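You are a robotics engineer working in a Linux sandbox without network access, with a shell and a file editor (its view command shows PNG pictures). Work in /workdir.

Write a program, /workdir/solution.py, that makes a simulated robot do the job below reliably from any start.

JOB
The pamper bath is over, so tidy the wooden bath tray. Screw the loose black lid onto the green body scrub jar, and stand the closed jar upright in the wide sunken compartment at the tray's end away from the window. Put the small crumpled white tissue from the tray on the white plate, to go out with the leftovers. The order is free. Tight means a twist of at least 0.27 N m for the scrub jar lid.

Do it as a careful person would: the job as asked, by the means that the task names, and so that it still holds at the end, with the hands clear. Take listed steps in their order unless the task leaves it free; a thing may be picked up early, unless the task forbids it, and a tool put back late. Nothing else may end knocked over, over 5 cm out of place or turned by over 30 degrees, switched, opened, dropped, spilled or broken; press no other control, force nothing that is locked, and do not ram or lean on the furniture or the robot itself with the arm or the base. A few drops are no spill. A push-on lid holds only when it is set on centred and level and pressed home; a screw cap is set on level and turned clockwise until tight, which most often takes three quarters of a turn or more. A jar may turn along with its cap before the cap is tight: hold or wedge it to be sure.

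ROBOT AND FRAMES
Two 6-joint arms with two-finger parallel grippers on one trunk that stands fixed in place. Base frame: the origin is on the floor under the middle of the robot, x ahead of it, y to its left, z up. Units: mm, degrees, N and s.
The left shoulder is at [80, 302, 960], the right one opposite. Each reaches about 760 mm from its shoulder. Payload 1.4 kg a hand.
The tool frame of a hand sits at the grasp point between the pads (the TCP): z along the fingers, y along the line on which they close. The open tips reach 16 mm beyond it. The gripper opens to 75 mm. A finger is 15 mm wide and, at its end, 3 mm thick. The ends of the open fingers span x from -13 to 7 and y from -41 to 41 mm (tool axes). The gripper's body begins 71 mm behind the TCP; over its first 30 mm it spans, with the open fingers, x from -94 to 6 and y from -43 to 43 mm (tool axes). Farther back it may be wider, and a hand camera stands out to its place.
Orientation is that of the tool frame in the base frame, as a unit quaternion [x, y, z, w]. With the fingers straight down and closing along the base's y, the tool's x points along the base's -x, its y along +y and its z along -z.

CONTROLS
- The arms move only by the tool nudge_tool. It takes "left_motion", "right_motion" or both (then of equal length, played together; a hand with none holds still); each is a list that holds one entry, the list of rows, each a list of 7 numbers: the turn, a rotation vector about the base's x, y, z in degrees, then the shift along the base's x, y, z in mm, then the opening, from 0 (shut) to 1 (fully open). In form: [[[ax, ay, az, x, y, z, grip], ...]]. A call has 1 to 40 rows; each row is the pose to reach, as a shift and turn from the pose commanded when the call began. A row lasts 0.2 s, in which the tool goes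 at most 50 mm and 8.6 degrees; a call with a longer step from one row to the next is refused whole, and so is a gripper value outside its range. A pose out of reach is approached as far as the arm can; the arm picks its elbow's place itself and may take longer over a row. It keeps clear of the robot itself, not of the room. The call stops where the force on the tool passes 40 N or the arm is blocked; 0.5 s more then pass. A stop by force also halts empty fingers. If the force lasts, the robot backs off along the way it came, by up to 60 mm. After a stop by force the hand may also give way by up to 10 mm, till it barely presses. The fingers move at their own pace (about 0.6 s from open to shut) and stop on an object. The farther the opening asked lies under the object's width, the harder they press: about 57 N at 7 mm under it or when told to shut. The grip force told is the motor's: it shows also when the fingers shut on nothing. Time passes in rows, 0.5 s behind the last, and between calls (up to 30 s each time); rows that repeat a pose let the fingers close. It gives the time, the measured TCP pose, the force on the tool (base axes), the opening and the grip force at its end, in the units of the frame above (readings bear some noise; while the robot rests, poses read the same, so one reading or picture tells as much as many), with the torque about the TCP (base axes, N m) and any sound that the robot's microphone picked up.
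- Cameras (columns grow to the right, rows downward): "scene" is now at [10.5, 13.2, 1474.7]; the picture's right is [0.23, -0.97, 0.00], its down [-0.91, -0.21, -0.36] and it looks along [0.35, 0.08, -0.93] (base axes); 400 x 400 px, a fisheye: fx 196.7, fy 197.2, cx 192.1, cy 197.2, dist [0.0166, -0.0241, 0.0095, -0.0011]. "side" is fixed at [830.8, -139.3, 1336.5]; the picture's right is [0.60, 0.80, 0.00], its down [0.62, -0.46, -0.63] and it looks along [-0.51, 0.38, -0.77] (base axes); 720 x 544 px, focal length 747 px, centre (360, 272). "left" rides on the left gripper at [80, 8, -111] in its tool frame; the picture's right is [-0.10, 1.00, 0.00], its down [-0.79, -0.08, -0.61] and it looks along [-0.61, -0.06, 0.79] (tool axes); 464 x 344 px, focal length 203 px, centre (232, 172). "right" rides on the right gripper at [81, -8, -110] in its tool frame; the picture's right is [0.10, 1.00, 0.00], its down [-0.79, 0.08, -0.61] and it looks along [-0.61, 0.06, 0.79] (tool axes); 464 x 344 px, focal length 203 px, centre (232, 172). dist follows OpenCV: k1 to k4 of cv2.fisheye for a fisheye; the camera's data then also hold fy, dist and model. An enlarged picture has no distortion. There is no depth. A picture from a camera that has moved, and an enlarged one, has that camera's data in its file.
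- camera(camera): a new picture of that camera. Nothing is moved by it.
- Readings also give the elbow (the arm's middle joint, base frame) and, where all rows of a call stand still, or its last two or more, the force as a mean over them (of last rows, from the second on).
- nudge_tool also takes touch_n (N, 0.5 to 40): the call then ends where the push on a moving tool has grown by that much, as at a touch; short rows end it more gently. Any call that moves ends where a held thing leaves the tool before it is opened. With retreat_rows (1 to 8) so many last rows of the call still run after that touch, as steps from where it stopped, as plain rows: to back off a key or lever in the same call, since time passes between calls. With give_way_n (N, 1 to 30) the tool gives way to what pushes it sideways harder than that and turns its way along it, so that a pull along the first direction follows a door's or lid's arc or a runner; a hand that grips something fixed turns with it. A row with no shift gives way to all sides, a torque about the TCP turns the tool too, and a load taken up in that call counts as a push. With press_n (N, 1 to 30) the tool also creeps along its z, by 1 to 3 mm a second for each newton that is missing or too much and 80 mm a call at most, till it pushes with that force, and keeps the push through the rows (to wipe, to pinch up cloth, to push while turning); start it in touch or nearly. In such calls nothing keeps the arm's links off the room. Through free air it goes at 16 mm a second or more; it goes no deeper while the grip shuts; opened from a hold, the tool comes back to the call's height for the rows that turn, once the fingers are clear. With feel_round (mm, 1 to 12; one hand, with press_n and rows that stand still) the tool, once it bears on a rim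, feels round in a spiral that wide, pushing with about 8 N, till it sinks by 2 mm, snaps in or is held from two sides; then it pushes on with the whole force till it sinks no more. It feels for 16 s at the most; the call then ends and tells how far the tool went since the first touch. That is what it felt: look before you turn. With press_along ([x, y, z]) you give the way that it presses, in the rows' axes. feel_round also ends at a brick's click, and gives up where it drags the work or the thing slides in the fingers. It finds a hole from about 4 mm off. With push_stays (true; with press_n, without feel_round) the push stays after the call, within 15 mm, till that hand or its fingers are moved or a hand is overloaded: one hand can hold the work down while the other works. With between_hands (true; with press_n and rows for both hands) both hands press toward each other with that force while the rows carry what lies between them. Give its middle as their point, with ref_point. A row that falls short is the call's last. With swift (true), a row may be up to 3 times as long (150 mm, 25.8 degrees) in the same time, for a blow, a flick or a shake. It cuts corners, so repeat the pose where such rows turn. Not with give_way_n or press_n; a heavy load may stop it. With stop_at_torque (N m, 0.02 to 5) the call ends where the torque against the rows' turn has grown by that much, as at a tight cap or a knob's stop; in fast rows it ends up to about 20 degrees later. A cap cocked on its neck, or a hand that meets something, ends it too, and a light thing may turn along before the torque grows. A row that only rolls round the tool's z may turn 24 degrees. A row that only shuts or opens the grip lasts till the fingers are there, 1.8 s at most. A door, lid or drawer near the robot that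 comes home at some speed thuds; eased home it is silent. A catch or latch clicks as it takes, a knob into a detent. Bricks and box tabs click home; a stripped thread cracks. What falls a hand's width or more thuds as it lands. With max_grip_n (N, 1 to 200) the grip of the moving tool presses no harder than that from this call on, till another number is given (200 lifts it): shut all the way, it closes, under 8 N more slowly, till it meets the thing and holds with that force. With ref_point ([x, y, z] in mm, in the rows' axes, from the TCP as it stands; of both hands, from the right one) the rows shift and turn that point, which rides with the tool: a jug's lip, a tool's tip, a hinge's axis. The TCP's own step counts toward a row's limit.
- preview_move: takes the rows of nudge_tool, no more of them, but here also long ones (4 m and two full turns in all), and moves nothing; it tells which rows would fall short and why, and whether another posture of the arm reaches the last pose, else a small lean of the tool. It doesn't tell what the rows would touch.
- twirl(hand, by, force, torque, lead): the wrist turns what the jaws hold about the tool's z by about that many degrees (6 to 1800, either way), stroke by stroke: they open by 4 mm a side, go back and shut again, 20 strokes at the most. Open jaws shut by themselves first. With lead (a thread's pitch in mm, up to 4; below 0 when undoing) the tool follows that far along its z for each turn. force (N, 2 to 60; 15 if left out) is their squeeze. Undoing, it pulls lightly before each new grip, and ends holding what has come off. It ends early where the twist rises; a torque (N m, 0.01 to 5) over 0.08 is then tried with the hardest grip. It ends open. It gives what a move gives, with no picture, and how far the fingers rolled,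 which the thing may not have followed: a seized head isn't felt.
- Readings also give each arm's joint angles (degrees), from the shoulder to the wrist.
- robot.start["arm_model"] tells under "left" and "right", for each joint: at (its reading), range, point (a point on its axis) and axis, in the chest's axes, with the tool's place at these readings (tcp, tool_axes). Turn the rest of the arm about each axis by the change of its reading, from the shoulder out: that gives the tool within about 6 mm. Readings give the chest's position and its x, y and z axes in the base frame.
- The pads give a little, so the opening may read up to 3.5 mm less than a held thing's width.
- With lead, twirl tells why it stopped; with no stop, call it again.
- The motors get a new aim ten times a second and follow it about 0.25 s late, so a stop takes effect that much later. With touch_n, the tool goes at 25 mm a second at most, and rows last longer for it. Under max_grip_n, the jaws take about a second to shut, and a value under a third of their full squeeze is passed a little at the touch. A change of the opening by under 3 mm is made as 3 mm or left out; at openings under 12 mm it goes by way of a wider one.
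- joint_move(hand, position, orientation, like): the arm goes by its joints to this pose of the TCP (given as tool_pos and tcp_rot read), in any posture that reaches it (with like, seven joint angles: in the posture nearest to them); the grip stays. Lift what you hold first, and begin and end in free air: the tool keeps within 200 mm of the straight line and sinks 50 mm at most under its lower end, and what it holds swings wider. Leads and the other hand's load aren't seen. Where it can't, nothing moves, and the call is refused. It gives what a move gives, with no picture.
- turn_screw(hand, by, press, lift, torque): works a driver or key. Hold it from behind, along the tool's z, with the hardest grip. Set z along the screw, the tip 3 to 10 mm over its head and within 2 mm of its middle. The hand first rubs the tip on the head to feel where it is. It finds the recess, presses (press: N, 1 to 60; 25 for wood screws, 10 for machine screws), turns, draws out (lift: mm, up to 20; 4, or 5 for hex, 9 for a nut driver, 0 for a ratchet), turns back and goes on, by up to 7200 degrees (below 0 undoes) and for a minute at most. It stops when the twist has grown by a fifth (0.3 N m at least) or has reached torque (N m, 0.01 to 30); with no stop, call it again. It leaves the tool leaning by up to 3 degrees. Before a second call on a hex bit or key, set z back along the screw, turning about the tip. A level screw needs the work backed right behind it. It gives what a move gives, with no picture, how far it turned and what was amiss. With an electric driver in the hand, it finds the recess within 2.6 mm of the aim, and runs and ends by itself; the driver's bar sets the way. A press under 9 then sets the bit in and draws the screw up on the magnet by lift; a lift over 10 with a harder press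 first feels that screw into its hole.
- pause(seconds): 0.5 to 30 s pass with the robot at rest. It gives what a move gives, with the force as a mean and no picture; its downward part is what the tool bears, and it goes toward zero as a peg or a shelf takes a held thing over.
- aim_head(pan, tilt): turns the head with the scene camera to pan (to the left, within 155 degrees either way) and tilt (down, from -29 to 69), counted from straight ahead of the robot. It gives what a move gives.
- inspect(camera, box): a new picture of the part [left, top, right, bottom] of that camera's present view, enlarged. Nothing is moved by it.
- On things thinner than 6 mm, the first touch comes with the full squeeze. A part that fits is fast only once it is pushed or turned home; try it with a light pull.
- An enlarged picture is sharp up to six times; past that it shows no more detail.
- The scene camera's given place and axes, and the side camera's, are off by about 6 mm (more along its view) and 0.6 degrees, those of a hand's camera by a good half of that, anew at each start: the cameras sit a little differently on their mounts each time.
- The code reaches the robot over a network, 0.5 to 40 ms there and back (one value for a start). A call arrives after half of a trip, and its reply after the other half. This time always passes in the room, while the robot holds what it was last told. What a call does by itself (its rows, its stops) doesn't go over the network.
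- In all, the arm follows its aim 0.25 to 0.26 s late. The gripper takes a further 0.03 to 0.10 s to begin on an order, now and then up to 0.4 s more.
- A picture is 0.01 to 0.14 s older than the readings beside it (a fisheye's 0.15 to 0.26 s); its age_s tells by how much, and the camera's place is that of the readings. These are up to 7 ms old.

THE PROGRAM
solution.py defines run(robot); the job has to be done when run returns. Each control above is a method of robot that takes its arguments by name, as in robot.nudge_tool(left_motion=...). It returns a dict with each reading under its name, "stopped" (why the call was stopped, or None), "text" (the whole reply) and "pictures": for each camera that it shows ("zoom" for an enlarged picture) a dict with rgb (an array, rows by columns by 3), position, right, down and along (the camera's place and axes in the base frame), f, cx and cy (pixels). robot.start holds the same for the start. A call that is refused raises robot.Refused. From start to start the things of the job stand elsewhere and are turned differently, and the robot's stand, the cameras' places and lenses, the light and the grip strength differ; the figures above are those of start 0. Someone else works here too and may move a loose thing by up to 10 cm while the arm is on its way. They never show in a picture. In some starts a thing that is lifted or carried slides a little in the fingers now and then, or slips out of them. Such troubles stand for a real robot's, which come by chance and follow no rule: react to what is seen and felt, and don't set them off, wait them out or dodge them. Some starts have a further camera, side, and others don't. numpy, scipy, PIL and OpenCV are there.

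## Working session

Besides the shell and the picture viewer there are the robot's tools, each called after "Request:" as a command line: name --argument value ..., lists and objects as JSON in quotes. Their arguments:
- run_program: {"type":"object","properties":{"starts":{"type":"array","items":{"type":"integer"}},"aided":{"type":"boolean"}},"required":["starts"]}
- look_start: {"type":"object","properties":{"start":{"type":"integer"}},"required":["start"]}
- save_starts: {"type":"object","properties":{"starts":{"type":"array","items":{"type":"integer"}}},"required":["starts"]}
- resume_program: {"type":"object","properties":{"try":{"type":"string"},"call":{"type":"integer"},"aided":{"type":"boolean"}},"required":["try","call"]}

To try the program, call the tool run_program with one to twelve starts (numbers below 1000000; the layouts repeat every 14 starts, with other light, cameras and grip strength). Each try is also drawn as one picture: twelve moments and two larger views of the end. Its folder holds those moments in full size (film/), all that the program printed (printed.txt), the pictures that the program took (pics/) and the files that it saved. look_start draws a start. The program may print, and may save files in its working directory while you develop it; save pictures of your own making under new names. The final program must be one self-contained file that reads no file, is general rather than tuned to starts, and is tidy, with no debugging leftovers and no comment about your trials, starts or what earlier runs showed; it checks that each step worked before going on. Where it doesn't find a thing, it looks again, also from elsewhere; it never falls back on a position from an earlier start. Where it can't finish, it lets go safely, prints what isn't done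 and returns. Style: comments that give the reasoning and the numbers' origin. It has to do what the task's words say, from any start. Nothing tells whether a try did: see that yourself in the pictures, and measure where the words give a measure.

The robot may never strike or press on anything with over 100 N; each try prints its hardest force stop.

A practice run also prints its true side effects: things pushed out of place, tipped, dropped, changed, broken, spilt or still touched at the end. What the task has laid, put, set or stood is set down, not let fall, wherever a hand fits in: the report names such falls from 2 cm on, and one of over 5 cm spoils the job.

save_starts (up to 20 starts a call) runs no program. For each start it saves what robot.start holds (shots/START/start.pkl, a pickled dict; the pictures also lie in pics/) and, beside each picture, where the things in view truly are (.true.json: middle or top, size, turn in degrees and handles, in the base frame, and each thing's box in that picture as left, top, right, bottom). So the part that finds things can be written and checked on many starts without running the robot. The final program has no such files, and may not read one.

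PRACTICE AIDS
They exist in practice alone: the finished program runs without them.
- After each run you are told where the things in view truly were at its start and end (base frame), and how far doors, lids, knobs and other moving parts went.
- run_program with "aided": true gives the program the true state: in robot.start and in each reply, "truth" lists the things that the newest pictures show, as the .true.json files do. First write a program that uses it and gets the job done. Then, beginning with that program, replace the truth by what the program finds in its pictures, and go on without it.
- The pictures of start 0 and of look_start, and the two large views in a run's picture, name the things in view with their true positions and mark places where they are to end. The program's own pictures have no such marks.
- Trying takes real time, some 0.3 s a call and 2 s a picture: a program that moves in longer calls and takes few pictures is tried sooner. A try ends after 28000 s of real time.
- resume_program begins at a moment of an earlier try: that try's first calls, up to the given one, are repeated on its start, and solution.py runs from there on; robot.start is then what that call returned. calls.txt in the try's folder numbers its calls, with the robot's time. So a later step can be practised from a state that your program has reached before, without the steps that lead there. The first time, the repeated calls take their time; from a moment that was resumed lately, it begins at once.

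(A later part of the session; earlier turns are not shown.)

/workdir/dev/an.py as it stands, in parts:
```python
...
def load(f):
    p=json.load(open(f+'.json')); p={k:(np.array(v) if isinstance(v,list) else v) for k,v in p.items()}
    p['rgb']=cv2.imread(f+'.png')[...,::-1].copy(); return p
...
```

View /workdir/v.png

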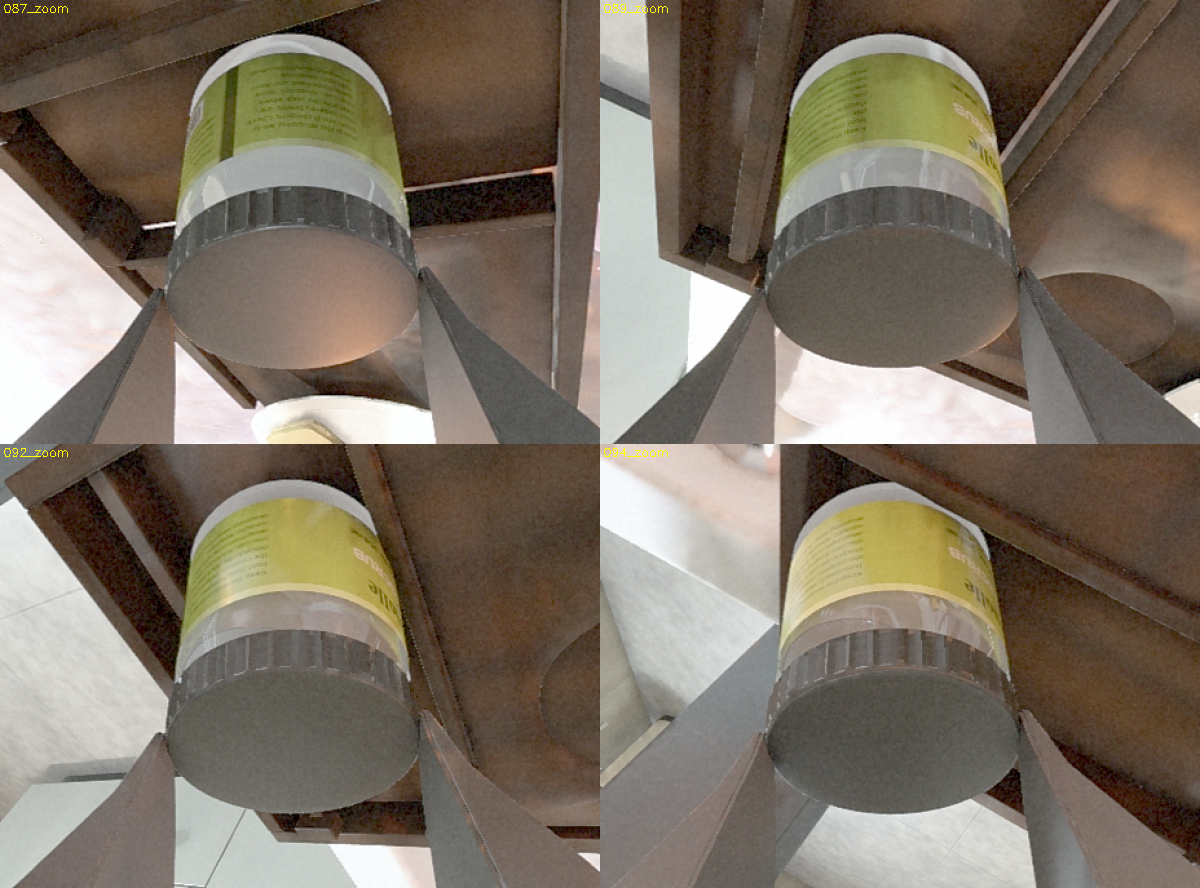

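```bash
cd /workdir; ls; ls dev runs; cat dev/lib.py; cat dev/arm2.py
```

```text
dev
m_scene.png
mk
mont.py
pics
runs
shots
solution.py
start0
tools_truth.py
v.png
v2.png
dev:
a2.py
a5.py
an.py
arm2.py
e1.py
e10.py
e2.py
e3.py
e4.py
e5.py
e6.py
e7.py
e8.py
e9.py
err.pkl
lib.py

runs:
002_start0
003_start0
004_start0
004_start3
004_start5
005_start0
005_start3
006_start0
007_start0
008_start0
009_start0
010_start0
011_start0
012_start0
013_start0
014_start0
015_start0
import numpy as np, cv2, os, pickle
from scipy.spatial.transform import Rotation as Rot
np.set_printoptions(precision=1,suppress=True,linewidth=160)
def tool_R(heading, lean=0.0):
    """heading: azimuth of -tool x; lean: tool z swung toward the heading"""
    return Rot.from_euler('z',heading,degrees=True)*Rot.from_euler('y',180-lean,degrees=True)
class Arm:
    def __init__(s,robot,hand):
        s.r=robot; s.h=hand; s.last=robot.start; s.grip=1.0 if s.last[hand+'_grip_force']<10 else 0.0
    def __getitem__(s,k): return np.array(s.last[s.h+'_'+k])
    @property
    def p(s): return s['tool_pos']
    @property
    def R(s): return Rot.from_quat(s['tcp_rot'])
    def rows(s,rows,**k):
        s.last=s.r.nudge_tool(**{s.h+'_motion':[[list(map(float,r)) for r in rows]]},**k); s.grip=rows[-1][6]; return s.last
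    def by(s,d=(0,0,0),rv=(0,0,0),grip=None,step=30,astep=7,hold=0,**k):
        d=np.array(d,float); rv=np.array(rv,float); g=s.grip if grip is None else grip
        n=max(1,int(np.ceil(max(np.linalg.norm(d)/step,np.linalg.norm(rv)/astep))))
        rows=[[*(rv*i/n),*(d*i/n),g] for i in range(1,n+1)]
        return s.rows(rows+[rows[-1]]*hold,**k)
    def to(s,p,R=None,**k):
        rv=(0,0,0) if R is None else (R*s.R.inv()).as_rotvec(degrees=True)
        return s.by(np.array(p)-s.p,rv,**k)
    def show(s,tag=''):
        print(tag,'t',s.last['time_s'],'p',s.p,'eul',(s.R*tool_R(0).inv()).as_rotvec(degrees=True),'F',s['ft_force'],'T',s['ft_torque'].tolist(),'w',s['grip_width'],s['grip_force'],'q',s['joint angles'],s.last['stopped'] or '')
def tr(rep,*names):
    for t in rep.get('truth',[]):
        if any(n in t['name'] for n in names): print('    ',t['name'],t.get('centre'),t.get('yaw'),t.get('tilt'),t.get('foot_top_z'),{k:v for k,v in t.items() if k not in('name','centre','yaw','tilt','foot_top_z','size','top')} or '')
S2=np.sqrt(.5)
def T0(u,v,z): return np.array([589.8+S2*(u+v),320.8+S2*(v-u),z])
COR=Rot.from_rotvec([1.3,-3.6,1.5],degrees=True).inv()
def settle(A,p,R,tol=0.8,n=4,**k):
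    for i in range(n):
        A.to(p,R,**k)
        if np.linalg.norm(A.p-p)<tol: break
def zoom_at(robot,P,half=45,cam='side'):
    p=robot.start['pictures'][cam] if 'pictures' in robot.start and cam in robot.start['pictures'] else robot.camera(camera=cam)['pictures'][cam]
    c=np.array([p['right'],p['down'],p['along']])@(np.array(P)-p['position']); u,v=c[:2]/c[2]*p['f']+[p['cx'],p['cy']]
    return robot.inspect(camera=cam,box=[int(u-half*1.32),int(v-half),int(u+half*1.32),int(v+half)])
class Kin:
    J=[0,1,3,4,5,6]
    def __init__(s,m,chest=(0,0,960.1)):
        s.at=np.array(m['at'])[s.J]; s.pt=np.array(m['point'])[s.J]+chest; s.ax=np.array(m['axis'])[s.J]; s.ax/=np.linalg.norm(s.ax,axis=1)[:,None]
        s.tcp=np.array(m['tcp'])+chest; s.R0=Rot.from_matrix(np.array(m['tool_axes']).T); s.rng=np.array(m['range'])[s.J]
    def fk(s,q):
        R=np.eye(3); t=np.zeros(3); P=[];A=[]
        for p,a,d in zip(s.pt,s.ax,np.radians(q-s.at)):
            P.append(R@p+t); A.append(R@a); r=Rot.from_rotvec(a*d).as_matrix(); t=t+R@(p-r@p); R=R@r
        p=R@s.tcp+t; A=np.array(A)
        return p,Rot.from_matrix(R)*s.R0,np.vstack([np.cross(A,p-np.array(P)).T/1000,A.T])
    def ik(s,p,R,q):
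        q=np.array(q,float)
        for i in range(60):
            a,B,J=s.fk(q); e=np.r_[(p-a)/1000,(R*B.inv()).as_rotvec()]
            if np.linalg.norm(e)<1e-6: break
            q+=np.clip(np.degrees(np.linalg.solve(J.T@J+1e-6*np.eye(6),J.T@e)),-15,15)
        return q,np.linalg.norm(e)
def get(rep,n):
    for t in rep.get('truth',[]):
        if t['name']==n: return t
def arms(robot):
    s=robot.start
    if 'left_tool_pos' not in s: s=robot.pause(seconds=0.5)
    class X: start=s; nudge_tool=robot.nudge_tool
    return Arm(X,'left'),Arm(X,'right')
def look(robot,box=(130,40,334,212)):
    r=robot.inspect(camera='left',box=list(box)); 
    print('      ',*[f"{t['name'][-3:]} {t['centre']} yaw {t['yaw']} tilt {t['tilt']} {t['foot_top_z']}" for t in r['truth'] if 'scrub' in t['name']])
    return r
UP=COR.apply([0,0,1.])
def brief(L,tag=''):
    r=L.last; print(tag,L.p,'q7',L['joint angles'][6],'F',L['ft_force'],'Tz',L['ft_torque'][2],'w',L['grip_width'],(r['stopped'] or '')[:90],[ (k,v) for k,v in r.items() if 'sound' in k or 'heard' in k] or '')
def regrip(robot,L,heading=72,lean=12,dz=0):
    L.by([0,0,18],hold=2); L.by(grip=1); L.by([0,0,30]); r=look(robot)
    lid=np.array(get(r,'scrub jar lid')['centre']); R=COR*tool_R(heading,lean); fw=np.array([np.cos(np.radians(heading)),np.sin(np.radians(heading)),0])
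    sh=np.array([2,-3,0]); p=lid+[0,0,12+dz]-sh
    L.by(rv=UP*110); L.to(p-fw*22+[0,0,25],R)
    settle(L,p-fw*22,R,step=6); look(robot); settle(L,p-fw*2,R,step=4,n=2); look(robot); L.by(grip=0); brief(L,'shut'); look(robot)
STIFF=np.radians([80,80,80,10,10,10.]); PLAY=np.array([0.15,0.6,0.3,0.3,0.15,0.25])
class Arm2:
    def __init__(s,robot,hand,model,state):
        s.robot=robot; s.h=hand; s.K=Kin(model[hand]); s.last=state; s.grip=1.0 if s['grip_force']<10 else 0.0
        s.bias=np.zeros(6); s.cmd=s.q; s.log=[]
    def __getitem__(s,k): return np.array(s.last[s.h+'_'+k])
    @property
    def p(s): return s['tool_pos']
    @property
    def R(s): return Rot.from_quat(s['tcp_rot'])
    @property
    def q(s): return s.K.ik(s.p,s.R,s['joint angles'][Kin.J])[0]
    def send(s,qs,grip=None,free=True,**k):
        s.grip=s.grip if grip is None else grip
        p0,R0,_=s.K.fk(s.cmd); rows=[]
        for q in qs:
            p,R,_=s.K.fk(q); rows.append([*map(float,(R*R0.inv()).as_rotvec(degrees=True)),*map(float,p-p0),s.grip])
        s.last=s.robot.nudge_tool(**{s.h+'_motion':[rows]},**k)
        if s.last['stopped']: s.cmd=s.q+s.bias; print('STOP',s.last['stopped'])
        else:
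            s.cmd=qs[-1]
            if free:
                lag=s.cmd-s.q-s.bias; s.bias+=lag-np.clip(lag,-PLAY,PLAY)
    def path(s,poses,force=None,free=True,hold=0,**k):
        q=s.q; q0=q; lag=s.cmd-q-s.bias; u=np.clip(lag,-PLAY,PLAY); load0=lag-u; qs=[]
        for i,(p,R) in enumerate(poses):
            qn,e=s.K.ik(p,R,q); u=np.clip(u+(qn-q)*8,-PLAY,PLAY); q=qn
            load=np.zeros(6) if force is None else s.K.fk(q)[2][:3].T@force/STIFF
            w=min(1,(i+1)/min(len(poses),4))
            qs.append(q+s.bias+u+load*w+load0*(1-w))
        s.send(qs+[qs[-1]]*hold,free=free and force is None,**k)
        s.log.append((q-q0,s.q-q,s.cmd-s.q,force))
    def to(s,p,R=None,step=25,astep=6,n=1,**k):
        R=s.R if R is None else R; p=np.array(p,float); d=p-s.p; rv=(R*s.R.inv()).as_rotvec(degrees=True)
        n=max(n,int(np.ceil(max(np.linalg.norm(d)/step,np.linalg.norm(rv)/astep))))
        s.path([(s.p+d*i/n,Rot.from_rotvec(rv*i/n,degrees=True)*s.R) for i in range(1,n+1)],**k)
        return np.linalg.norm(s.p-p)
    def settle(s,p,R=None,tol=0.8,tries=4,**k):
        R=s.R if R is None else R; es=[]
        for i in range(tries):
            es.append(round(float(s.to(p,R,**k)),1))
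            if es[-1]<tol: break
        print('   settle',es,end=' ')
    def jaws(s,g,**k): s.send([s.cmd],grip=g,free=False,**k)
    def turn(s,c,ang,astep=5.5,**k):
        n=int(np.ceil(abs(ang)/astep)); rs=[Rot.from_rotvec(UP*ang*i/n,degrees=True) for i in range(1,n+1)]
        s.path([(c+r.apply(s.p-c),r*s.R) for r in rs],**k)
def resume(robot):
    m=pickle.load(open('/workdir/shots/0/start.pkl','rb'))['arm_model']; s=robot.pause(seconds=0.6)
    L=Arm2(robot,'left',m,s); Rr=Arm2(robot,'right',m,s)
    F=np.array(s['left_mean force']); L.cmd=L.q-L.K.fk(L.q)[2][:3].T@F/STIFF
    return L,Rr
```

```bash
cd /workdir; cat dev/an.py; cat dev/a2.py; head -60 runs/015_start0/printed.txt; cat solution.py | tail -80
```

```text
import numpy as np, cv2, pickle, sys
from scipy.spatial.transform import Rotation as Rot
from scipy.optimize import least_squares
np.set_printoptions(precision=2,suppress=True,linewidth=160)
def M(p): return np.array([p['right'],p['down'],p['along']],float)
def proj(p,X):
    c=(np.asarray(X,float)-p['position'])@M(p).T
    return c[...,:2]/c[...,2:]*p['f']+[p['cx'],p['cy']]
def circ(c,r,n=90):
    a=np.linspace(0,2*np.pi,n,endpoint=False)
    return np.array(c)+np.c_[r*np.cos(a),r*np.sin(a),0*a]
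def gam(im,g=0.5): return (255*(im/255.)**g).astype(np.uint8)
def bgr(p,g=0.5): return np.ascontiguousarray(gam(p['rgb'],g)[...,::-1])
def dots(im,uv,col=(0,255,0)):
    for u,v in uv:
        if 0<=u<im.shape[1]-1 and 0<=v<im.shape[0]-1: im[int(v),int(u)]=col
def grid(ims,cols,f='/workdir/v.png'):
    ims=list(ims)
    while len(ims)%cols: ims.append(np.zeros_like(ims[0]))
    cv2.imwrite(f,np.vstack([np.hstack(ims[i:i+cols]) for i in range(0,len(ims),cols)]))
import json
def load(f):
    p=json.load(open(f+'.json')); p={k:(np.array(v) if isinstance(v,list) else v) for k,v in p.items()}
    p['rgb']=cv2.imread(f+'.png')[...,::-1].copy(); return p
def trayX(c,u,v,z):
    u,v,z=np.broadcast_arrays(u,v,z); s=np.sqrt(.5)
    return np.stack([c[0]+s*(u+v),c[1]+s*(v-u),z],-1)
def rect(p,c,z,ur,vr,sc=3,g=0.5,gridstep=20):
    V,U=np.meshgrid(np.arange(vr[0],vr[1],1/sc),np.arange(ur[0],ur[1],1/sc))
    uv=proj(p,trayX(c,U,V,z)).astype(np.float32)-0.5
    im=cv2.remap(bgr(p,g),uv[...,0],uv[...,1],cv2.INTER_LINEAR)
    if gridstep:
        for v in range(vr[0],vr[1],gridstep):
            cv2.putText(im,str(v),(int((v-vr[0])*sc),10),0,0.35,(0,255,255))
            for u in range(ur[0],ur[1],gridstep):
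                cv2.circle(im,(int((v-vr[0])*sc),int((u-ur[0])*sc)),1,(0,255,255),-1)
        for u in range(ur[0],ur[1],gridstep): cv2.putText(im,str(u),(0,int((u-ur[0])*sc)),0,0.35,(0,255,255))
    return im
GRIP=np.array([[100,344],[98,240],[150,190],[186,141],[196,146],[196,255],[245,255],[245,232],[288,230],[286,135],[298,135],[335,175],[410,235],[400,275],[375,344]])
def moved(p,x,piv):
    R=Rot.from_rotvec(x[:3],degrees=True); q=dict(p)
    q['position']=piv+R.apply(p['position']-piv)+x[3:6]
    for k in('right','down','along'): q[k]=R.apply(p[k])
    return q
def lum(p):
    if 'lum' not in p: p['lum']=cv2.GaussianBlur(np.sqrt(p['rgb'].astype(np.float32).mean(2)+2),(0,0),0.7)
    return p['lum']
def samp(im,uv): return cv2.remap(im,(uv[...,0]-0.5).astype(np.float32),(uv[...,1]-0.5).astype(np.float32),cv2.INTER_LINEAR,borderMode=cv2.BORDER_REPLICATE)
def search(p,q,P,Tn,Out,reach,full=None):
    """edge points, brighter toward Out"""
    uv=proj(q,P); t=proj(q,P+Tn*0.5)-uv; n=np.c_[t[:,1],-t[:,0]]; n/=np.linalg.norm(n,axis=1)[:,None]
    n*=np.sign(((proj(q,P+Out*0.5)-uv)*n).sum(1))[:,None]
    ok=((P-q['position'])@q['along']>30)&(uv>3).all(1)&(uv[:,0]<461)&(uv[:,1]<341)
    if full is not None:
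        fu=(uv-[p['cx'],p['cy']])/p['f']*full['f']+[full['cx'],full['cy']]
        ok&=np.array([cv2.pointPolygonTest(GRIP.astype(np.float32),(float(a),float(b)),True)<-5 for a,b in np.nan_to_num(fu)])
    s=np.arange(-reach-1,reach+1.01,0.5); tt=np.c_[-n[:,1],n[:,0]]
    pr=sum(samp(lum(p),uv[:,None]+s[None,:,None]*n[:,None]+k*tt[:,None]) for k in(-1,0,1))/3
    g=pr[:,2:]-pr[:,:-2]; s=s[1:-1]; i=g[:,1:-1].argmax(1)+1; r=np.arange(len(P))
    a,b,c=g[r,i-1],g[r,i],g[r,i+1]; d=s[i]+0.5*np.clip(0.5*(a-c)/(a-2*b+c-1e-9),-1,1)
    ok&=b>0.5
    return uv+n*d[:,None],n,ok
from an import *
def model(c,pl,G,cam):
    s=np.sqrt(.5); U=np.array([s,-s,0]); V=np.array([s,s,0]); out=[]
    cu=(cam-[*c,0])@U; cvv=(cam-[*c,0])@V
    a=np.linspace(0,2*np.pi,80,endpoint=False); rad=np.c_[np.cos(a),np.sin(a),0*a]
    out.append((np.array([pl[0]+G['px'],pl[1]+G['py'],G['pz']])+G['pr']*rad,np.c_[-rad[:,1],rad[:,0],0*a],-rad))
    v=np.r_[np.arange(-395,-105,8),np.arange(-15,100,8)]
    for sg,k in((-1,'ul'),(1,'ur')):
        if sg*cu<115: out.append((trayX(c,G[k],v,600),np.tile(V,(len(v),1)),np.tile(sg*U,(len(v),1))))
    u=np.arange(-108,109,8)
    if cvv>-400: out.append((trayX(c,u,G['ve'],600),np.tile(U,(len(u),1)),np.tile(-V,(len(u),1))))
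    return [np.vstack(x) for x in zip(*out)]
G0=dict(px=0,py=0,pz=608.5,pr=97,ul=-115,ur=115,ve=-402)
def fit(ps,tcp,c,pl,G):
    p=ps[0]; P,Tn,Out=model(c,pl,G,p['position']); best=None
    rng=np.random.default_rng(0)
    for trial in range(6):
        x=np.r_[rng.normal(0,2.5,3)*(trial>0),0,0,0]
        for reach,use in((16,1),(10,1),(5,1),(3,2),(2,2)):
            E=[search(a,moved(a,x,tcp),P,Tn,Out,reach*(1+j),p) for j,a in enumerate(ps[:use])]
            def res(x): return np.concatenate([((proj(moved(a,x,tcp),P)-m)*n).sum(1)[ok] for a,(m,n,ok) in zip(ps,E)]+[x[3:]*(0.3 if reach>6 else 0.01)])
            r=least_squares(res,x,loss='cauchy',f_scale=reach/6); x=r.x
        sc=(abs(r.fun)<0.5).sum()
        if best is None or sc>best[0]: best=(sc,x,E,r.fun)
    return best
if __name__=='__main__':
  ALL=[]
  for s in (0,3,5):
    st,log=pickle.load(open(f'/workdir/runs/004_start{s}/log.pkl','rb'))
    T={t['name']:t for t in st['truth']}; k={0:0,3:1,5:2}[s]
    c=np.array([589.8,320.8])+k*np.array([35.36,-35.36]); pl=c+[-17.0,-48.0]
    for tag,rep,ps in log:
        tcp=np.array(rep['left_tool_pos'])
        sc,x,E,f=fit(ps,tcp,c,pl,G0)
        ALL.append([s,tag,rep,ps,tcp,c,pl,x,E])
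  keys=['px','py','pz','pr','ul','ur']
  def res(z):
      G=dict(G0,**dict(zip(keys,z))); o=[]
      for i,(s,tag,rep,ps,tcp,c,pl,x,E) in enumerate(ALL):
          P=model(c,pl,G,ps[0]['position'])[0]; x=z[len(keys)+6*i:][:6]
          o+=[((proj(moved(a,x,tcp),P)-m)*n).sum(1)[ok] for a,(m,n,ok) in zip(ps,E)]+[x[3:]*0.02]
      return np.concatenate(o+[(z[:2])*5,[(z[3]-97)*5]])
  r=least_squares(res,np.r_[[G0[k] for k in keys],np.concatenate([a[7] for a in ALL])],loss='cauchy',f_scale=0.4,max_nfev=15)
  print(dict(zip(keys,r.x.round(2))),np.median(abs(r.fun)))
  for i,a in enumerate(ALL):
      x=r.x[len(keys)+6*i:][:6]; Rt=Rot.from_quat(a[2]['left_tcp_rot']); a[7]=x
      print(a[0],a[1],'rot',x[:3].round(1),'shift',x[3:].round(1),' tool',Rt.inv().apply(x[:3]).round(1),Rt.inv().apply(x[3:]).round(1))
  pickle.dump([(a[0],a[1],a[2],a[7]) for a in ALL],open('/workdir/dev/err.pkl','wb'))
   settle [22.5, 16.0, 4.2, 1.5]        jar [369.0, 108.0, 617.0] yaw 158.0 tilt 2 [574.0, 660.0] lid [370.0, 107.0, 655.0] yaw -137.0 tilt 2 [646.0, 664.0]
       jar [368.0, 91.0, 628.0] yaw -35.0 tilt 15 [575.0, 680.0] lid [364.0, 100.0, 664.0] yaw 29.0 tilt 15 [648.0, 681.0]
   settle [1.5]        jar [362.0, 107.0, 626.0] yaw -35.0 tilt 15 [574.0, 679.0] lid [358.0, 116.0, 663.0] yaw 29.0 tilt 15 [646.0, 680.0]
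down [339.  126.6 664.9] q7 57.7 F [-3.5 -0.2 14.8] Tz 0.06 w 73.4  
       jar [354.0, 114.0, 617.0] yaw -36.0 tilt 13 [566.0, 668.0] lid [351.0, 122.0, 654.0] yaw 28.0 tilt 13 [638.0, 670.0]
turn [359.6 137.8 668.2] q7 5.2 F [-2.  -1.  10.2] Tz 0.08 w 73.4  
       jar [361.0, 118.0, 618.0] yaw -44.0 tilt 15 [567.0, 668.0] lid [367.0, 126.0, 654.0] yaw -20.0 tilt 15 [635.0, 673.0]
turn [370.7 146.6 674.7] q7 -47.7 F [-0.3 -1.7  4.3] Tz 0.05 w 73.4  
       jar [353.0, 136.0, 620.0] yaw -93.0 tilt 22 [568.0, 672.0] lid [367.0, 136.0, 655.0] yaw -70.0 tilt 22 [630.0, 680.0]
turn [365.6 135.8 675. ] q7 -90.3 F [-9.4  2.   1.1] Tz 0.23 w 73.4  
       jar [339.0, 142.0, 621.0] yaw -139.0 tilt 29 [565.0, 677.0] lid [353.0, 130.0, 654.0] yaw -120.0 tilt 29 [626.0, 682.0]
Traceback (most recent call last):
  File "solution.py", line 143, in run
    Rr.to(jar-fw*190+[0,0,150],tool_R(45,30)); Rr.to(jar-fw*120+[0,0,40],R);  Rr.settle(jar-fw*85+[0,0,8],R,tol=2); print(Rr['joint angles'])
                                                                              ~~~~~~~~~^^^^^^^^^^^^^^^^^^^^^^^^^^^
  File "solution.py", line 120, in settle
    es.append(round(float(s.to(p,R,**k)),1))
                          ~~~~^^^^^^^^^
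  File "solution.py", line 115, in to
    s.path([(s.p+d*i/n,Rot.from_rotvec(rv*i/n,degrees=True)*s.R) for i in range(1,n+1)],**k)
    ~~~~~~^^^^^^^^^^^^^^^^^^^^^^^^^^^^^^^^^^^^^^^^^^^^^^^^^^^^^^^^^^^^^^^^^^^^^^^^^^^^^^^^^^
  File "solution.py", line 110, in path
    s.send(qs+[qs[-1]]*hold,free=free and force is None,**k)
    ~~~~~~^^^^^^^^^^^^^^^^^^^^^^^^^^^^^^^^^^^^^^^^^^^^^^^^^^
  File "solution.py", line 97, in send
    s.last=s.robot.nudge_tool(**{s.h+'_motion':[rows]},**k)
           ~~~~~~~~~~~~~~~~~~^^^^^^^^^^^^^^^^^^^^^^^^^^^^^^
Refused: row 4 steps farther than a row can; nothing moved
def look(robot,box=(130,40,334,212)):
    r=robot.inspect(camera='left',box=list(box)); 
    print('      ',*[f"{t['name'][-3:]} {t['centre']} yaw {t['yaw']} tilt {t['tilt']} {t['foot_top_z']}" for t in r['truth'] if 'scrub' in t['name']])
    return r
UP=COR.apply([0,0,1.])
def brief(L,tag=''):
    r=L.last; print(tag,L.p,'q7',L['joint angles'][6],'F',L['ft_force'],'Tz',L['ft_torque'][2],'w',L['grip_width'],(r['stopped'] or '')[:90],[ (k,v) for k,v in r.items() if 'sound' in k or 'heard' in k] or '')
def regrip(robot,L,heading=72,lean=12,dz=0):
    L.by([0,0,18],hold=2); L.by(grip=1); L.by([0,0,30]); r=look(robot)
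    lid=np.array(get(r,'scrub jar lid')['centre']); R=COR*tool_R(heading,lean); fw=np.array([np.cos(np.radians(heading)),np.sin(np.radians(heading)),0])
    sh=np.array([2,-3,0]); p=lid+[0,0,12+dz]-sh
    L.by(rv=UP*110); L.to(p-fw*22+[0,0,25],R)
    settle(L,p-fw*22,R,step=6); look(robot); settle(L,p-fw*2,R,step=4,n=2); look(robot); L.by(grip=0); brief(L,'shut'); look(robot)
STIFF=np.radians([80,80,80,10,10,10.]); PLAY=np.array([0.15,0.6,0.3,0.3,0.15,0.25])
class Arm2:
    def __init__(s,robot,hand,model,state):
        s.robot=robot; s.h=hand; s.K=Kin(model[hand]); s.last=state; s.grip=1.0 if s['grip_force']<10 else 0.0
        s.bias=np.zeros(6); s.cmd=s.q; s.log=[]
    def __getitem__(s,k): return np.array(s.last[s.h+'_'+k])
    @property
    def p(s): return s['tool_pos']
    @property
    def R(s): return Rot.from_quat(s['tcp_rot'])
    @property
    def q(s): return s.K.ik(s.p,s.R,s['joint angles'][Kin.J])[0]
    def send(s,qs,grip=None,free=True,**k):
        s.grip=s.grip if grip is None else grip
        p0,R0,_=s.K.fk(s.cmd); rows=[]
        for q in qs:
            p,R,_=s.K.fk(q); rows.append([*map(float,(R*R0.inv()).as_rotvec(degrees=True)),*map(float,p-p0),s.grip])
        s.last=s.robot.nudge_tool(**{s.h+'_motion':[rows]},**k)
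        if s.last['stopped']: s.cmd=s.q+s.bias; print('STOP',s.last['stopped'])
        else:
            s.cmd=qs[-1]
            if free:
                lag=s.cmd-s.q-s.bias; s.bias+=lag-np.clip(lag,-PLAY,PLAY)
    def path(s,poses,force=None,free=True,hold=0,**k):
        q=s.q; q0=q; lag=s.cmd-q-s.bias; u=np.clip(lag,-PLAY,PLAY); load0=lag-u; qs=[]
        for i,(p,R) in enumerate(poses):
            qn,e=s.K.ik(p,R,q); u=np.clip(u+(qn-q)*8,-PLAY,PLAY); q=qn
            load=np.zeros(6) if force is None else s.K.fk(q)[2][:3].T@force/STIFF
            w=min(1,(i+1)/min(len(poses),4))
            qs.append(q+s.bias+u+load*w+load0*(1-w))
        s.send(qs+[qs[-1]]*hold,free=free and force is None,**k)
        s.log.append((q-q0,s.q-q,s.cmd-s.q,force))
    def to(s,p,R=None,step=25,astep=6,n=1,**k):
        R=s.R if R is None else R; p=np.array(p,float); d=p-s.p; rv=(R*s.R.inv()).as_rotvec(degrees=True)
        n=max(n,int(np.ceil(max(np.linalg.norm(d)/step,np.linalg.norm(rv)/astep))))
        s.path([(s.p+d*i/n,Rot.from_rotvec(rv*i/n,degrees=True)*s.R) for i in range(1,n+1)],**k)
        return np.linalg.norm(s.p-p)
    def settle(s,p,R=None,tol=0.8,tries=4,**k):
        R=s.R if R is None else R; es=[]
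        for i in range(tries):
            es.append(round(float(s.to(p,R,**k)),1))
            if es[-1]<tol: break
        print('   settle',es,end=' ')
    def jaws(s,g,**k): s.send([s.cmd],grip=g,free=False,**k)
    def turn(s,c,ang,astep=5.5,**k):
        n=int(np.ceil(abs(ang)/astep)); rs=[Rot.from_rotvec(UP*ang*i/n,degrees=True) for i in range(1,n+1)]
        s.path([(c+r.apply(s.p-c),r*s.R) for r in rs],**k)
def resume(robot):
    m=pickle.load(open('/workdir/shots/0/start.pkl','rb'))['arm_model']; s=robot.pause(seconds=0.6)
    L=Arm2(robot,'left',m,s); Rr=Arm2(robot,'right',m,s)
    F=np.array(s['left_mean force']); L.cmd=L.q-L.K.fk(L.q)[2][:3].T@F/STIFF
    return L,Rr
def run(robot):
    L,Rr=resume(robot)
    L.settle(L.p+[0,0,7],step=3,n=4,tol=2); r=look(robot)
    lid=np.array(get(r,'scrub jar lid')['centre']); off=lid-L.p
    L.turn(lid,165); r=look(robot)
    d=T0(-10,-313,0)-get(r,'body scrub jar')['centre']; d[2]=0; L.settle(L.p+d,tol=2); r=look(robot)
    L.to(L.p+[0,0,-7],n=4,force=[0,0,-14]); brief(L,'down'); r=look(robot)
    for i in range(3):
        L.turn(np.array(get(r,'scrub jar lid')['centre']),-48,force=[0,0,-14]); brief(L,'turn'); r=look(robot)
    jar=np.array(get(r,'body scrub jar')['centre']); jar[2]=616
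    R=tool_R(45,72); fw=np.array([S2,S2,0])
    Rr.to(jar-fw*190+[0,0,150],tool_R(45,30)); Rr.to(jar-fw*120+[0,0,40],R);  Rr.settle(jar-fw*85+[0,0,8],R,tol=2); print(Rr['joint angles'])
    robot.camera(camera='right'); zoom_at(robot,jar+[-40,-40,50],110); robot.inspect(camera='scene',box=[130,130,260,260]); robot.camera(camera='left')
    rows=[[0,0,0,*map(float,fw*10*i-[0,0,i]),1] for i in range(1,9)]
    print(robot.preview_move(right_motion=[rows])['text'])
```

View /workdir/start0/pics/000_side.png

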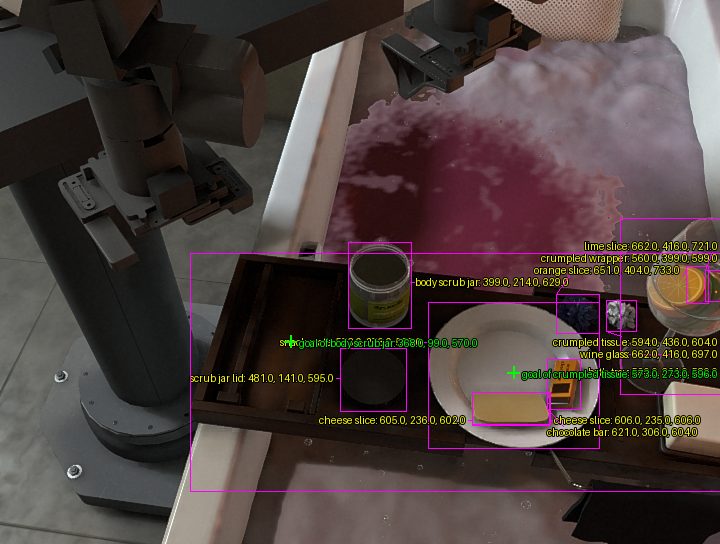

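View /workdir/start0/pics/000_scene.png

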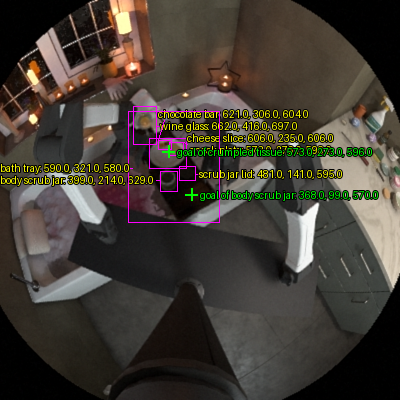

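```bash
cd /workdir; cat runs/013_start0/printed.txt; ls runs/013_start0/pics | head -40; cat shots/0/pics/000_side.true.json 2>/dev/null | head -c 3000; ls shots/0 shots/0/pics
```

```text
lift [340.3 119.5 662.9] q7 -117.6 F [ 3.6 -1.1 -4.2] Tz 0.03 w 73.4  
       jar [342.0, 117.0, 612.0] yaw -170.0 tilt 1 [570.0, 654.0] lid [341.0, 117.0, 650.0] yaw -146.0 tilt 1 [642.0, 658.0]
back [337.9 123.6 664.5] q7 94.0 F [ 2.8 -0.6 -5.2] Tz -0.04 w 73.4  
       jar [339.0, 121.0, 612.0] yaw 29.0 tilt 2 [570.0, 655.0] lid [340.0, 121.0, 650.0] yaw 68.0 tilt 2 [642.0, 659.0]
mid [357.8 112.1 669.8] q7 94.0 F [-3.6  2.1 -0.1] Tz -0.01 w 73.4  
       jar [361.0, 108.0, 618.0] yaw 29.0 tilt 2 [576.0, 661.0] lid [361.0, 109.0, 656.0] yaw 68.0 tilt 2 [648.0, 665.0]
press [355.3 112.7 663. ] q7 93.9 F [-6.9  3.5 17.4] Tz 0.12 w 73.4  
       jar [356.0, 110.0, 612.0] yaw 29.0 tilt 1 [570.0, 654.0] lid [357.0, 110.0, 650.0] yaw 68.0 tilt 2 [641.0, 658.0]
turn [356.3 112.1 662.8] q7 73.7 F [-7.5  2.7 22.3] Tz 0.1 w 73.4  
       jar [357.0, 109.0, 612.0] yaw 29.0 tilt 2 [569.0, 655.0] lid [358.0, 109.0, 650.0] yaw 48.0 tilt 2 [641.0, 658.0]
turn [356.7 112.3 662.5] q7 53.8 F [-3.6  1.9 23.2] Tz 0.06 w 73.4  
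       jar [357.0, 110.0, 612.0] yaw 29.0 tilt 2 [569.0, 655.0] lid [359.0, 109.0, 649.0] yaw 28.0 tilt 2 [641.0, 658.0]
turn [356.5 112.7 662.3] q7 34.6 F [-6.   3.5 22.7] Tz 0.08 w 73.4  
       jar [358.0, 110.0, 612.0] yaw 28.0 tilt 2 [569.0, 654.0] lid [359.0, 109.0, 649.0] yaw 9.0 tilt 2 [641.0, 658.0]
turn [356.1 113.5 661.6] q7 15.8 F [-6.6  4.2 24.9] Tz 0.06 w 73.4  
       jar [357.0, 110.0, 611.0] yaw 28.0 tilt 1 [570.0, 653.0] lid [358.0, 110.0, 648.0] yaw -11.0 tilt 1 [641.0, 656.0]
turn [356.3 114.6 660.7] q7 -2.9 F [-4.6  3.3 23.7] Tz 0.03 w 73.4  
       jar [357.0, 110.0, 611.0] yaw 27.0 tilt 0 [570.0, 652.0] lid [357.0, 110.0, 648.0] yaw -30.0 tilt 0 [641.0, 655.0]
turn [357.3 115.3 660.1] q7 -20.8 F [-6.5  4.5 23.6] Tz 0.11 w 73.4  
       jar [358.0, 112.0, 611.0] yaw 24.0 tilt 0 [570.0, 652.0] lid [358.0, 112.0, 648.0] yaw -49.0 tilt 0 [641.0, 655.0]
turn [363.1 113.7 659.8] q7 -39.5 F [-3.5  3.1 23.4] Tz 0.24 w 73.4  
       jar [364.0, 110.0, 611.0] yaw 10.0 tilt 0 [570.0, 652.0] lid [364.0, 110.0, 648.0] yaw -68.0 tilt 0 [641.0, 655.0]
turn [367.3 107.5 659.5] q7 -59.0 F [-3.8  2.1 23.4] Tz 0.24 w 73.4  
       jar [368.0, 104.0, 611.0] yaw -10.0 tilt 0 [570.0, 652.0] lid [368.0, 104.0, 648.0] yaw -88.0 tilt 0 [641.0, 655.0]
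turn [366.5 102.4 659.6] q7 -79.2 F [-3.6  1.  22.3] Tz 0.19 w 73.4  
       jar [366.0, 98.0, 611.0] yaw -31.0 tilt 0 [570.0, 652.0] lid [366.0, 98.0, 648.0] yaw -108.0 tilt 0 [640.0, 655.0]
turn [364.3 100.5 659.7] q7 -99.2 F [-3.2 -0.8 23.6] Tz 0.31 w 73.4  
       jar [363.0, 95.0, 611.0] yaw -45.0 tilt 0 [570.0, 652.0] lid [363.0, 96.0, 648.0] yaw -128.0 tilt 0 [640.0, 655.0]
085_zoom.json
085_zoom.png
087_zoom.json
087_zoom.png
090_zoom.json
090_zoom.png
092_zoom.json
092_zoom.png
094_zoom.json
094_zoom.png
096_zoom.json
096_zoom.png
099_zoom.json
099_zoom.png
101_zoom.json
101_zoom.png
103_zoom.json
103_zoom.png
106_zoom.json
106_zoom.png
108_zoom.json
108_zoom.png
110_zoom.json
110_zoom.png
113_zoom.json
113_zoom.png
115_zoom.json
115_zoom.png
117_zoom.json
117_zoom.png
{"time_s": 0.0, "things": [{"name": "body scrub jar", "centre": [399.0, 214.0, 629.0], "size": [74.0, 72.0, 82.0], "yaw": -152.0, "tilt": 0, "foot_top_z": [588.0, 670.0], "box": [348, 242, 411, 328]}, {"name": "bath tray's end compartment", "top": [368.0, 99.0, 570.0], "size": [170.0, 72.0], "yaw": -45.0}, {"name": "crumpled tissue", "centre": [594.0, 436.0, 604.0], "size": [42.0, 30.0, 32.0], "yaw": -15.0, "tilt": 0, "foot_top_z": [588.0, 620.0], "box": [606, 300, 636, 331]}, {"name": "snack plate", "centre": [573.0, 273.0, 598.0], "size": [194.0, 194.0, 21.0], "yaw": -45.0, "tilt": 0, "foot_top_z": [588.0, 609.0], "box": [428, 302, 599, 448]}, {"name": "scrub jar lid", "centre": [481.0, 141.0, 595.0], "size": [75.0, 75.0, 14.0], "yaw": -45.0, "tilt": 0, "foot_top_z": [588.0, 602.0], "box": [340, 348, 406, 411]}, {"name": "crumpled wrapper", "centre": [560.0, 399.0, 599.0], "size": [58.0, 50.0, 22.0], "yaw": -35.0, "tilt": 0, "foot_top_z": [588.0, 610.0], "box": [556, 294, 599, 333]}, {"name": "orange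 slice", "centre": [651.0, 404.0, 733.0], "size": [54.0, 54.0, 10.0], "yaw": -52.0, "tilt": 32, "foot_top_z": [713.0, 754.0], "box": [686, 266, 708, 303]}, {"name": "wine glass", "centre": [662.0, 416.0, 697.0], "size": [94.0, 92.0, 218.0], "yaw": -45.0, "tilt": 0, "foot_top_z": [588.0, 806.0], "box": [620, 218, 720, 394]}, {"name": "lime slice", "centre": [662.0, 416.0, 721.0], "size": [64.0, 64.0, 10.0], "yaw": -50.0, "tilt": 55, "foot_top_z": [688.0, 755.0], "box": [705, 270, 720, 301]}, {"name": "cheese slice", "centre": [606.0, 235.0, 606.0], "size": [45.0, 84.0, 4.0], "yaw": -33.0, "tilt": 14, "foot_top_z": [597.0, 616.0], "box": [472, 392, 550, 424]}, {"name": "chocolate bar", "centre": [621.0, 306.0, 604.0], "size": [62.0, 26.0, 11.0], "yaw": -56.0, "tilt": 31, "foot_top_z": [593.0, 616.0], "box": [547, 359, 580, 409]}, {"name": "cheese slice", "centre": [605.0, 236.0, 602.0], "size": [45.0, 84.0, 4.0], "yaw": -38.0, "tilt": 14, "foot_top_z": [593.0, 610.0], "box": [472, 392, 549, 425]}, {"name": "bath tray", "centre": [590.0, 321.0, 580.0], "size": [234.0, 804.0, 40.0], "yaw": -45.0, "tilt": 0, "foot_top_z": [560.0, 600.0], "box": [190, 253, 720, 491]}]}shots/0:
pics
start.pkl

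shots/0/pics:
000_left.json
000_left.png
000_left.true.json
000_right.json
000_right.png
000_right.true.json
000_scene.json
000_scene.png
000_scene.true.json
000_side.json
000_side.png
000_side.true.json
```

```bash
cd /workdir; tail -48 runs/013_start0/calls.txt | cut -c1-150; ls runs/013_start0; python3 - <<'E'
import pickle,numpy as np
s=pickle.load(open('shots/0/start.pkl','rb'))
print(s.keys())
for h in('left','right'):
    print(h); 
    for k,v in s['arm_model'][h].items(): print('  ',k,np.round(v,2).tolist() if not isinstance(v,str) else v)
E
```

```text
53 42.6 s camera
54 42.6 s inspect
55 44.7 s nudge_tool
56 44.7 s inspect
57 44.7 s camera
58 44.8 s inspect
59 46.7 s nudge_tool
60 46.7 s inspect
61 48.6 s nudge_tool
62 48.6 s inspect
63 50.5 s nudge_tool
64 50.6 s inspect
65 52.5 s nudge_tool
66 52.5 s inspect
67 54.5 s nudge_tool
68 54.5 s inspect
69 56.5 s nudge_tool
70 56.5 s inspect
71 56.5 s camera
72 56.5 s inspect
73 58.6 s nudge_tool
74 58.6 s inspect
75 65.4 s nudge_tool
76 65.4 s inspect
77 66.1 s nudge_tool
78 66.1 s inspect
79 68.5 s nudge_tool
80 68.5 s inspect
81 70.2 s nudge_tool
82 70.2 s inspect
83 71.9 s nudge_tool
84 71.9 s inspect
85 73.7 s nudge_tool
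86 73.7 s inspect
87 75.4 s nudge_tool
88 75.4 s inspect
89 77.1 s nudge_tool
90 77.1 s inspect
91 78.8 s nudge_tool
92 78.8 s inspect
93 80.6 s nudge_tool
94 80.6 s inspect
95 82.3 s nudge_tool
96 82.3 s inspect
97 84.0 s nudge_tool
98 84.1 s inspect
99 85.8 s nudge_tool
100 85.8 s inspect
calls.txt
film
film.png
pics
printed.txt
solution.py
dict_keys(['stopped', 'text', 'time_s', 'left_tool_pos', 'left_tcp_rot', 'left_ft_force', 'left_ft_torque', 'left_grip_width', 'left_grip_force', 'left_joint angles', 'left_elbow', 'right_tool_pos', 'right_tcp_rot', 'right_ft_force', 'right_ft_torque', 'right_grip_width', 'right_grip_force', 'right_joint angles', 'right_elbow', 'chest position', 'chest axes', 'head pan, tilt', 'pictures', 'arm_model'])
left
   at [-5.34, 17.99, 0.0, 114.93, 47.91, 89.63, -5.98]
   range [[-148.0, 173.0], [-88.0, 118.0], [0.0, 0.0], [2.0, 175.0], [-88.0, 88.0], [2.0, 178.0], [-118.0, 118.0]]
   point [[60.0, 300.0, -40.9], [79.9, 301.8, 0.0], [79.9, 301.8, 0.0], [161.1, 309.4, 251.1], [380.4, 329.9, 128.2], [418.7, 333.5, 53.7], [378.9, 329.6, 18.9]]
   axis [[0.0, 0.0, -1.0], [-0.09, 1.0, 0.0], [0.0, 0.0, 0.0], [-0.09, 1.0, 0.0], [-0.09, 1.0, 0.0], [1.0, 0.09, -0.01], [0.01, 0.01, 1.0]]Traceback (most recent call last):
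  File "<stdin>", line 6, in <module>
    return _wrapfunc(a, 'round', decimals=decimals, out=out)
    return _wrapit(obj, method, *args, **kwds)
    result = getattr(arr, method)(*args, **kwds)
numpy._core._exceptions._UFuncOutputCastingError: Cannot cast ufunc 'multiply' output from dtype('float64') to dtype('bool') with casting rule 'same_kind'
```

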